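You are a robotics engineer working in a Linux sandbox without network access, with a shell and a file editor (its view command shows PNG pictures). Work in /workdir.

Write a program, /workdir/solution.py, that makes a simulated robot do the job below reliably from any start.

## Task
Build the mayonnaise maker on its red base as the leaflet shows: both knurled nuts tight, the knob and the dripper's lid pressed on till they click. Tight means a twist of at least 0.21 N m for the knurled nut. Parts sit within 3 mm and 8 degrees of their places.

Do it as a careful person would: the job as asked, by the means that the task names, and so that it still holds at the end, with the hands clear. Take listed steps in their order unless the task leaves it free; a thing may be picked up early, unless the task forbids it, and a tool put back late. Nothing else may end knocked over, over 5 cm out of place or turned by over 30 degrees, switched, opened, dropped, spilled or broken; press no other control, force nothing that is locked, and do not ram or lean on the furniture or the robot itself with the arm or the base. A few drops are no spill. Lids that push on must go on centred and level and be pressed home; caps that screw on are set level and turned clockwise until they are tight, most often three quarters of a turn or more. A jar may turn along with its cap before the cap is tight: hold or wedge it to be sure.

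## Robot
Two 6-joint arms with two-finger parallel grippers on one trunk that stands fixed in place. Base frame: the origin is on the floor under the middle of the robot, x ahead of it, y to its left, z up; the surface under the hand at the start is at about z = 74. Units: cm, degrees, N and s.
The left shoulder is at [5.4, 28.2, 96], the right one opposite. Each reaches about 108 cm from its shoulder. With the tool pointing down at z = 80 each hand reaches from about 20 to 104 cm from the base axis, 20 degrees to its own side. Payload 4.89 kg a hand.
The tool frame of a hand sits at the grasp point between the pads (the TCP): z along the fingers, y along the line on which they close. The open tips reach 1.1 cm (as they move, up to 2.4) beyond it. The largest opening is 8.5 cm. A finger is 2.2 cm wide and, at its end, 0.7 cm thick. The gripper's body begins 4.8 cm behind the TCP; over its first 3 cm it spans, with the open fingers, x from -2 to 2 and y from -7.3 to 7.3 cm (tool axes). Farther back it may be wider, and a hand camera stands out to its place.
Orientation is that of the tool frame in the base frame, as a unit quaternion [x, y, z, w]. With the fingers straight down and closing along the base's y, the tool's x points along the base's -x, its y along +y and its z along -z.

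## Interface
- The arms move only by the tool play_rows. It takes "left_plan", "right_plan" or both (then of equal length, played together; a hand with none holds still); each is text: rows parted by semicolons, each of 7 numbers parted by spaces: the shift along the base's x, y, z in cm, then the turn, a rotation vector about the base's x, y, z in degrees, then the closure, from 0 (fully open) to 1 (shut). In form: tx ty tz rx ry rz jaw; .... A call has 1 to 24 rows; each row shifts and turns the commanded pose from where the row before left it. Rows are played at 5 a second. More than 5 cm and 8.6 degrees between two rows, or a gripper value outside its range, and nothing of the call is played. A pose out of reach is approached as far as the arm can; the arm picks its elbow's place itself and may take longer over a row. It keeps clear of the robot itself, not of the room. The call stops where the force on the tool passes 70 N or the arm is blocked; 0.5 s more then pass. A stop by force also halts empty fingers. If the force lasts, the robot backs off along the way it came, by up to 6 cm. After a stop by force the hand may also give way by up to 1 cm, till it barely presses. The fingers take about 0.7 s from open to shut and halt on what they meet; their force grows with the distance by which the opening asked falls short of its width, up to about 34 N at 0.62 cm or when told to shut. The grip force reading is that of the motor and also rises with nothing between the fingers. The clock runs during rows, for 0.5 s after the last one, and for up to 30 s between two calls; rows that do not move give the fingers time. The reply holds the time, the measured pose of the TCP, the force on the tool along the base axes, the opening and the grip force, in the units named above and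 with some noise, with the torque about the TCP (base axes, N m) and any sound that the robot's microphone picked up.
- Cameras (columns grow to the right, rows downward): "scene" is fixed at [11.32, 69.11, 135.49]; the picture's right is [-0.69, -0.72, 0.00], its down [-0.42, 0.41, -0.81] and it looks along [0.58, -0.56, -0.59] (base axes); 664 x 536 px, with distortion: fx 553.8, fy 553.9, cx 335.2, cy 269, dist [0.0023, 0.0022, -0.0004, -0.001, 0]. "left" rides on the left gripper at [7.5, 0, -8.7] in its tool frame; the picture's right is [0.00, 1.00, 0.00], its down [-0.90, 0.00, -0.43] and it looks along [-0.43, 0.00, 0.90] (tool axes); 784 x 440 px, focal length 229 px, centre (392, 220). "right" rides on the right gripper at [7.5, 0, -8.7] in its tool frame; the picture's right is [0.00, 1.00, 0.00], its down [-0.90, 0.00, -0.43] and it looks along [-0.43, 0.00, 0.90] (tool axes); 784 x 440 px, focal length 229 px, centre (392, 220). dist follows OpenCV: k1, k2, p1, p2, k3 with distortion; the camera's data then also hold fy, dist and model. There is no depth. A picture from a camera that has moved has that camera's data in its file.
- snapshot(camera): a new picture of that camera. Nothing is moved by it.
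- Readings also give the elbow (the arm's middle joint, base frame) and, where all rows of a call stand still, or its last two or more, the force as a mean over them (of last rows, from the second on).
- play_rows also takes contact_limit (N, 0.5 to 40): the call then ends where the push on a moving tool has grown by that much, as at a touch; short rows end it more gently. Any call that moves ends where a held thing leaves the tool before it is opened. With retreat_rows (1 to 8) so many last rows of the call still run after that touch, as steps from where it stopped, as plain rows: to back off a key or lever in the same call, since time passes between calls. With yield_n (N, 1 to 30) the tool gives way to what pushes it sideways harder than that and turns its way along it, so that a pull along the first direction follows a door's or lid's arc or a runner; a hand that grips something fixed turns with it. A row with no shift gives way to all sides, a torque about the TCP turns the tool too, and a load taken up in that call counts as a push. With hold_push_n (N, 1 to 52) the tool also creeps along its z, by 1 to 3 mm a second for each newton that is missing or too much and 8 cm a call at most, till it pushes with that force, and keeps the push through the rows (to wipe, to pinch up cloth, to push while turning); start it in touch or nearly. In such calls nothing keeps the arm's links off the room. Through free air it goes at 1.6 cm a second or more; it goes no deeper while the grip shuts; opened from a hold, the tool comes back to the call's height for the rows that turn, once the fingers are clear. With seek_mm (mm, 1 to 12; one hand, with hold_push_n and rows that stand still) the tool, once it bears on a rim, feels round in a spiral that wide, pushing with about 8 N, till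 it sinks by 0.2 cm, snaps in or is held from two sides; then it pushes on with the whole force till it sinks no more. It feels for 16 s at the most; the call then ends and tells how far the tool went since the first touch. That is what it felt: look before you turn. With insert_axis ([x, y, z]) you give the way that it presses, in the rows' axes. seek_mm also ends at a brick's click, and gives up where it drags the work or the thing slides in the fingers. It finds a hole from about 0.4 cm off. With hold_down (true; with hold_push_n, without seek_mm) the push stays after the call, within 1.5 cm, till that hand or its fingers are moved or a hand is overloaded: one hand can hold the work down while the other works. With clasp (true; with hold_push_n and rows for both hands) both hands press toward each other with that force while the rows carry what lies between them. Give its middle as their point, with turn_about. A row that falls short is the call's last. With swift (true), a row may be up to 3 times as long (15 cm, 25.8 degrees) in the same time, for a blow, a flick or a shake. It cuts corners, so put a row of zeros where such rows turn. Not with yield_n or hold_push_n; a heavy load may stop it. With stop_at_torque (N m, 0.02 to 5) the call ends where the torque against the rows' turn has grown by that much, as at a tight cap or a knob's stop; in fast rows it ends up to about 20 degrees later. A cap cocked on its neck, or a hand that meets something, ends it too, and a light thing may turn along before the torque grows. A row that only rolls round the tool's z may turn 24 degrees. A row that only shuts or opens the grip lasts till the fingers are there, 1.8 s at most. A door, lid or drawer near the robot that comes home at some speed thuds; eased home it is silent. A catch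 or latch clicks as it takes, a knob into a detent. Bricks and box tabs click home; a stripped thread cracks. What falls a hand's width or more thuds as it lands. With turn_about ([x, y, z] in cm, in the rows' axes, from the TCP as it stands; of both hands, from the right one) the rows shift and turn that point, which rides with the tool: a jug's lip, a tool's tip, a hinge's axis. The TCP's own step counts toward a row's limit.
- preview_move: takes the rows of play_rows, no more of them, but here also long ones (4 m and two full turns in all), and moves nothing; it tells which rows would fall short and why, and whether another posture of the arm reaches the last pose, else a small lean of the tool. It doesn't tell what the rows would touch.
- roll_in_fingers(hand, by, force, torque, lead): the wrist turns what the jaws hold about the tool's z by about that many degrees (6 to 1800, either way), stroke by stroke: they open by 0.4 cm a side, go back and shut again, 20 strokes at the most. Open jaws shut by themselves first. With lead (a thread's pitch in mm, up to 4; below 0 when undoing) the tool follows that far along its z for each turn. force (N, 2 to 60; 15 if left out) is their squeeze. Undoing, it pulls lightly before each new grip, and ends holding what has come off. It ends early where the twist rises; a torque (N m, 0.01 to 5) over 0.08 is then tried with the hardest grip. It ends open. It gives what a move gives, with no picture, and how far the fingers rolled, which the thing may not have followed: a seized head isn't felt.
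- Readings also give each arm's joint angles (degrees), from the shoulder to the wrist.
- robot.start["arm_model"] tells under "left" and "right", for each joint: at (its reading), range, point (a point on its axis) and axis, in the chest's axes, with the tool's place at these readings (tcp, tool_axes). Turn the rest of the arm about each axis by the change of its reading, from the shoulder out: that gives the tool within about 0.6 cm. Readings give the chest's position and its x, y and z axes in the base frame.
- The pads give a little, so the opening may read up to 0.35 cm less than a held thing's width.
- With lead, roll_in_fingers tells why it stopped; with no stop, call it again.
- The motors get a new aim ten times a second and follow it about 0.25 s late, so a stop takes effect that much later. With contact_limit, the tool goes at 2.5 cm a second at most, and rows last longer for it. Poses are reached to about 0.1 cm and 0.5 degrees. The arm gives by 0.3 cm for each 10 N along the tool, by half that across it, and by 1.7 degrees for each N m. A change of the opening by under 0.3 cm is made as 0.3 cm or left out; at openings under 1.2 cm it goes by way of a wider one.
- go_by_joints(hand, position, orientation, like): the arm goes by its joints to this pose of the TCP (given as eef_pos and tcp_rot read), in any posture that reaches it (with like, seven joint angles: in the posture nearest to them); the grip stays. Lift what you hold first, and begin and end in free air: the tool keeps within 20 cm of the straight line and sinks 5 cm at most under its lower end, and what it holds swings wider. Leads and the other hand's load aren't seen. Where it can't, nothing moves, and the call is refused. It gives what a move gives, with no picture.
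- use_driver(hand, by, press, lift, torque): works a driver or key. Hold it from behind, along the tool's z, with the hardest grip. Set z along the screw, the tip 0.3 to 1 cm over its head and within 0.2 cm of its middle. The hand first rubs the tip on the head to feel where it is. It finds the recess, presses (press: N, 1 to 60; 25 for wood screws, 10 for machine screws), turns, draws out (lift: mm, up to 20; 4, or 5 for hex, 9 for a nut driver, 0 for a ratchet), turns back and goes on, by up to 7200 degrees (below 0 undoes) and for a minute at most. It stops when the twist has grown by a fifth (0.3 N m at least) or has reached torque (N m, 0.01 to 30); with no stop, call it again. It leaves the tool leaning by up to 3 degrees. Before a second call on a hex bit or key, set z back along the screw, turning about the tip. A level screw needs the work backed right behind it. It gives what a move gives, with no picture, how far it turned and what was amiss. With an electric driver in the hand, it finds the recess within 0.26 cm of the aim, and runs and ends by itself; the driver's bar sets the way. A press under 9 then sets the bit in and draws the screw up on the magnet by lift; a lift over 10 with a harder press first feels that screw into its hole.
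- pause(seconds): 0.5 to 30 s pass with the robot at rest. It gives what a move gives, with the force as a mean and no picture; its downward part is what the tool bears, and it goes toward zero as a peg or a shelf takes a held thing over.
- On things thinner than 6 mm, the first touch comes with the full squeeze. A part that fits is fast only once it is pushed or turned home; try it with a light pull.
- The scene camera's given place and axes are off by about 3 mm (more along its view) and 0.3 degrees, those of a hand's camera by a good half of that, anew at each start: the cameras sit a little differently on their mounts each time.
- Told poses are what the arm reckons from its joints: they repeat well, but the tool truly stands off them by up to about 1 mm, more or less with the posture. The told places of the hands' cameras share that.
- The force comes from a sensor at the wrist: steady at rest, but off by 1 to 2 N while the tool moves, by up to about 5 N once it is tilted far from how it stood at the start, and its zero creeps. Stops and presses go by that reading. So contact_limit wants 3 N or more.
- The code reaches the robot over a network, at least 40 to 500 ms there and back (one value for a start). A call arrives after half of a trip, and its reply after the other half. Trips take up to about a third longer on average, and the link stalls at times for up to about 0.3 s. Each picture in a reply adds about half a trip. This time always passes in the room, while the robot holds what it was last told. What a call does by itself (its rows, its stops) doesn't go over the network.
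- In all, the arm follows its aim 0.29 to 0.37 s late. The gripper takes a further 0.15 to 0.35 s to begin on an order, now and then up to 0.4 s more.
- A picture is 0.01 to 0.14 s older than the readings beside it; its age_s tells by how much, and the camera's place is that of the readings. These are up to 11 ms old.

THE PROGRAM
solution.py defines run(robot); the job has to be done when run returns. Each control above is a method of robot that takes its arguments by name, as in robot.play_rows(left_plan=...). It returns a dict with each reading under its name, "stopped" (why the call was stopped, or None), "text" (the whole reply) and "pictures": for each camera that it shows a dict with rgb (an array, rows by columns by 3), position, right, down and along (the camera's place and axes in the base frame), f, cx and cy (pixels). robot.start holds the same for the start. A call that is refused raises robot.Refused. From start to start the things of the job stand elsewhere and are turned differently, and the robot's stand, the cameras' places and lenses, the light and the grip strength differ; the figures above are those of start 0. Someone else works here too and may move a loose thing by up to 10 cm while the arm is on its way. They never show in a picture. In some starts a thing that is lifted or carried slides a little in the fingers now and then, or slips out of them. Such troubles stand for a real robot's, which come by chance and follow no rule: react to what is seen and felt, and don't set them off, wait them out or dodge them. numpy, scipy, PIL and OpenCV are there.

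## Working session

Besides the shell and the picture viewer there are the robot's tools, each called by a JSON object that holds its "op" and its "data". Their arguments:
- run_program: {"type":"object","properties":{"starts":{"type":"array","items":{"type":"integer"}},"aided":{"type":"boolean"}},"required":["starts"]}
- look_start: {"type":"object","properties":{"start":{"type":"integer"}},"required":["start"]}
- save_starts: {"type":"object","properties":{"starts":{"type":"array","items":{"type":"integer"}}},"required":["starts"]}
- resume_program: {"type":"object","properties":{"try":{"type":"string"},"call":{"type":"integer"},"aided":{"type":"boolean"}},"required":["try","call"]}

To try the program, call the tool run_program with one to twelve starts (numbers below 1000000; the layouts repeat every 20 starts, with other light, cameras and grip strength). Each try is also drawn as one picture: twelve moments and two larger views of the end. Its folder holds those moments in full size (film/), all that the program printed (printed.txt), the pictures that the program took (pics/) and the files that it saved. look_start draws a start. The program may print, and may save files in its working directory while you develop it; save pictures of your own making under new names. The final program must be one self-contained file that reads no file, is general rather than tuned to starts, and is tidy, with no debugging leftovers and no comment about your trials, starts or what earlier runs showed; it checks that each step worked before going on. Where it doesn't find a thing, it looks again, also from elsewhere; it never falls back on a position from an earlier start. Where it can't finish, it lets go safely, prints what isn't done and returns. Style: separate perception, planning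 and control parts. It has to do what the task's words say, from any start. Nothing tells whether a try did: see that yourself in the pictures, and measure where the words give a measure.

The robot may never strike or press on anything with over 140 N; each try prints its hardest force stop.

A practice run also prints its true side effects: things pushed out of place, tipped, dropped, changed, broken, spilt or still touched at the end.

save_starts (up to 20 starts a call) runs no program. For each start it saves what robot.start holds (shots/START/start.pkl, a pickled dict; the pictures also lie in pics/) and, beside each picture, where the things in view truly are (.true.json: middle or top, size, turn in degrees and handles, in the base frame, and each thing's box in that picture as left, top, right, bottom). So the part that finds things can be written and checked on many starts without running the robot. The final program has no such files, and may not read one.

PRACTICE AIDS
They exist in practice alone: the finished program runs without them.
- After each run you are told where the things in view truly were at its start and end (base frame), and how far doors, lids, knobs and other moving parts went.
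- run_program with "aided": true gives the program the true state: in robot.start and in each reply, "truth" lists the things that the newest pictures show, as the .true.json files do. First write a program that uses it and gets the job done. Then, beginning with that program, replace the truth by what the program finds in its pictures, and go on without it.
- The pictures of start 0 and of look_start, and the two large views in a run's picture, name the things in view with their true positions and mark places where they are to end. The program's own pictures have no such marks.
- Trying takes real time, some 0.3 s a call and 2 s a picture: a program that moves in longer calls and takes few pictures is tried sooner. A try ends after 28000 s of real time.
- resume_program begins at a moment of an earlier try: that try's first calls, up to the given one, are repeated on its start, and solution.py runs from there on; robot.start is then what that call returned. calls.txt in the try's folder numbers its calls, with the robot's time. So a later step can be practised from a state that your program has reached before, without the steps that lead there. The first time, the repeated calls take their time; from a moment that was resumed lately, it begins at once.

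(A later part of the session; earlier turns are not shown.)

View /workdir/v/end030.png

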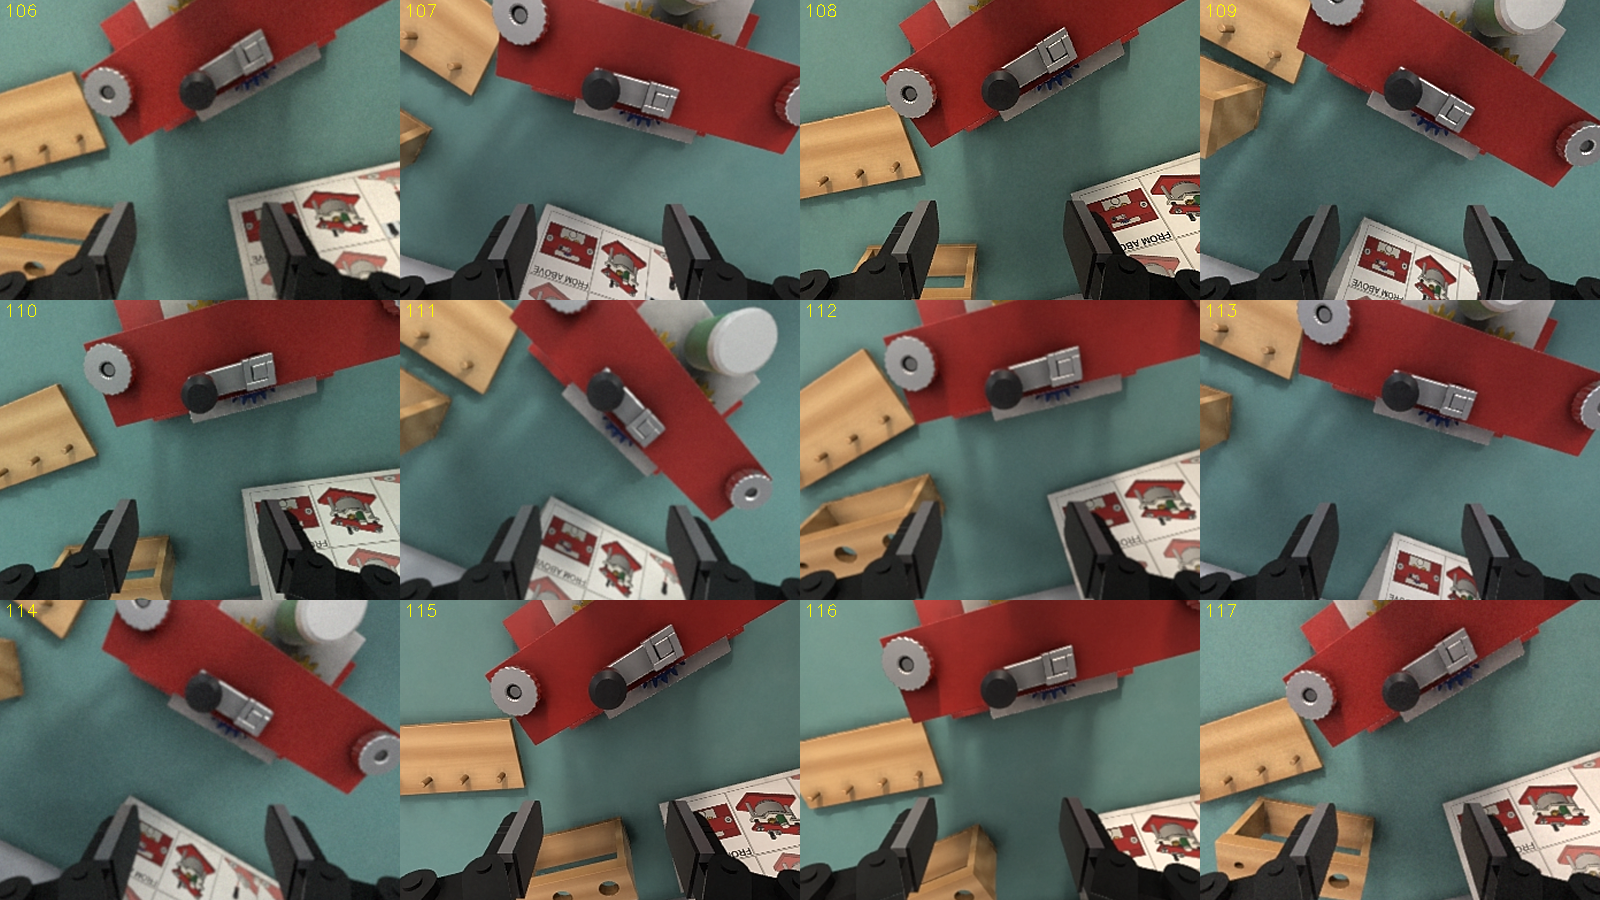

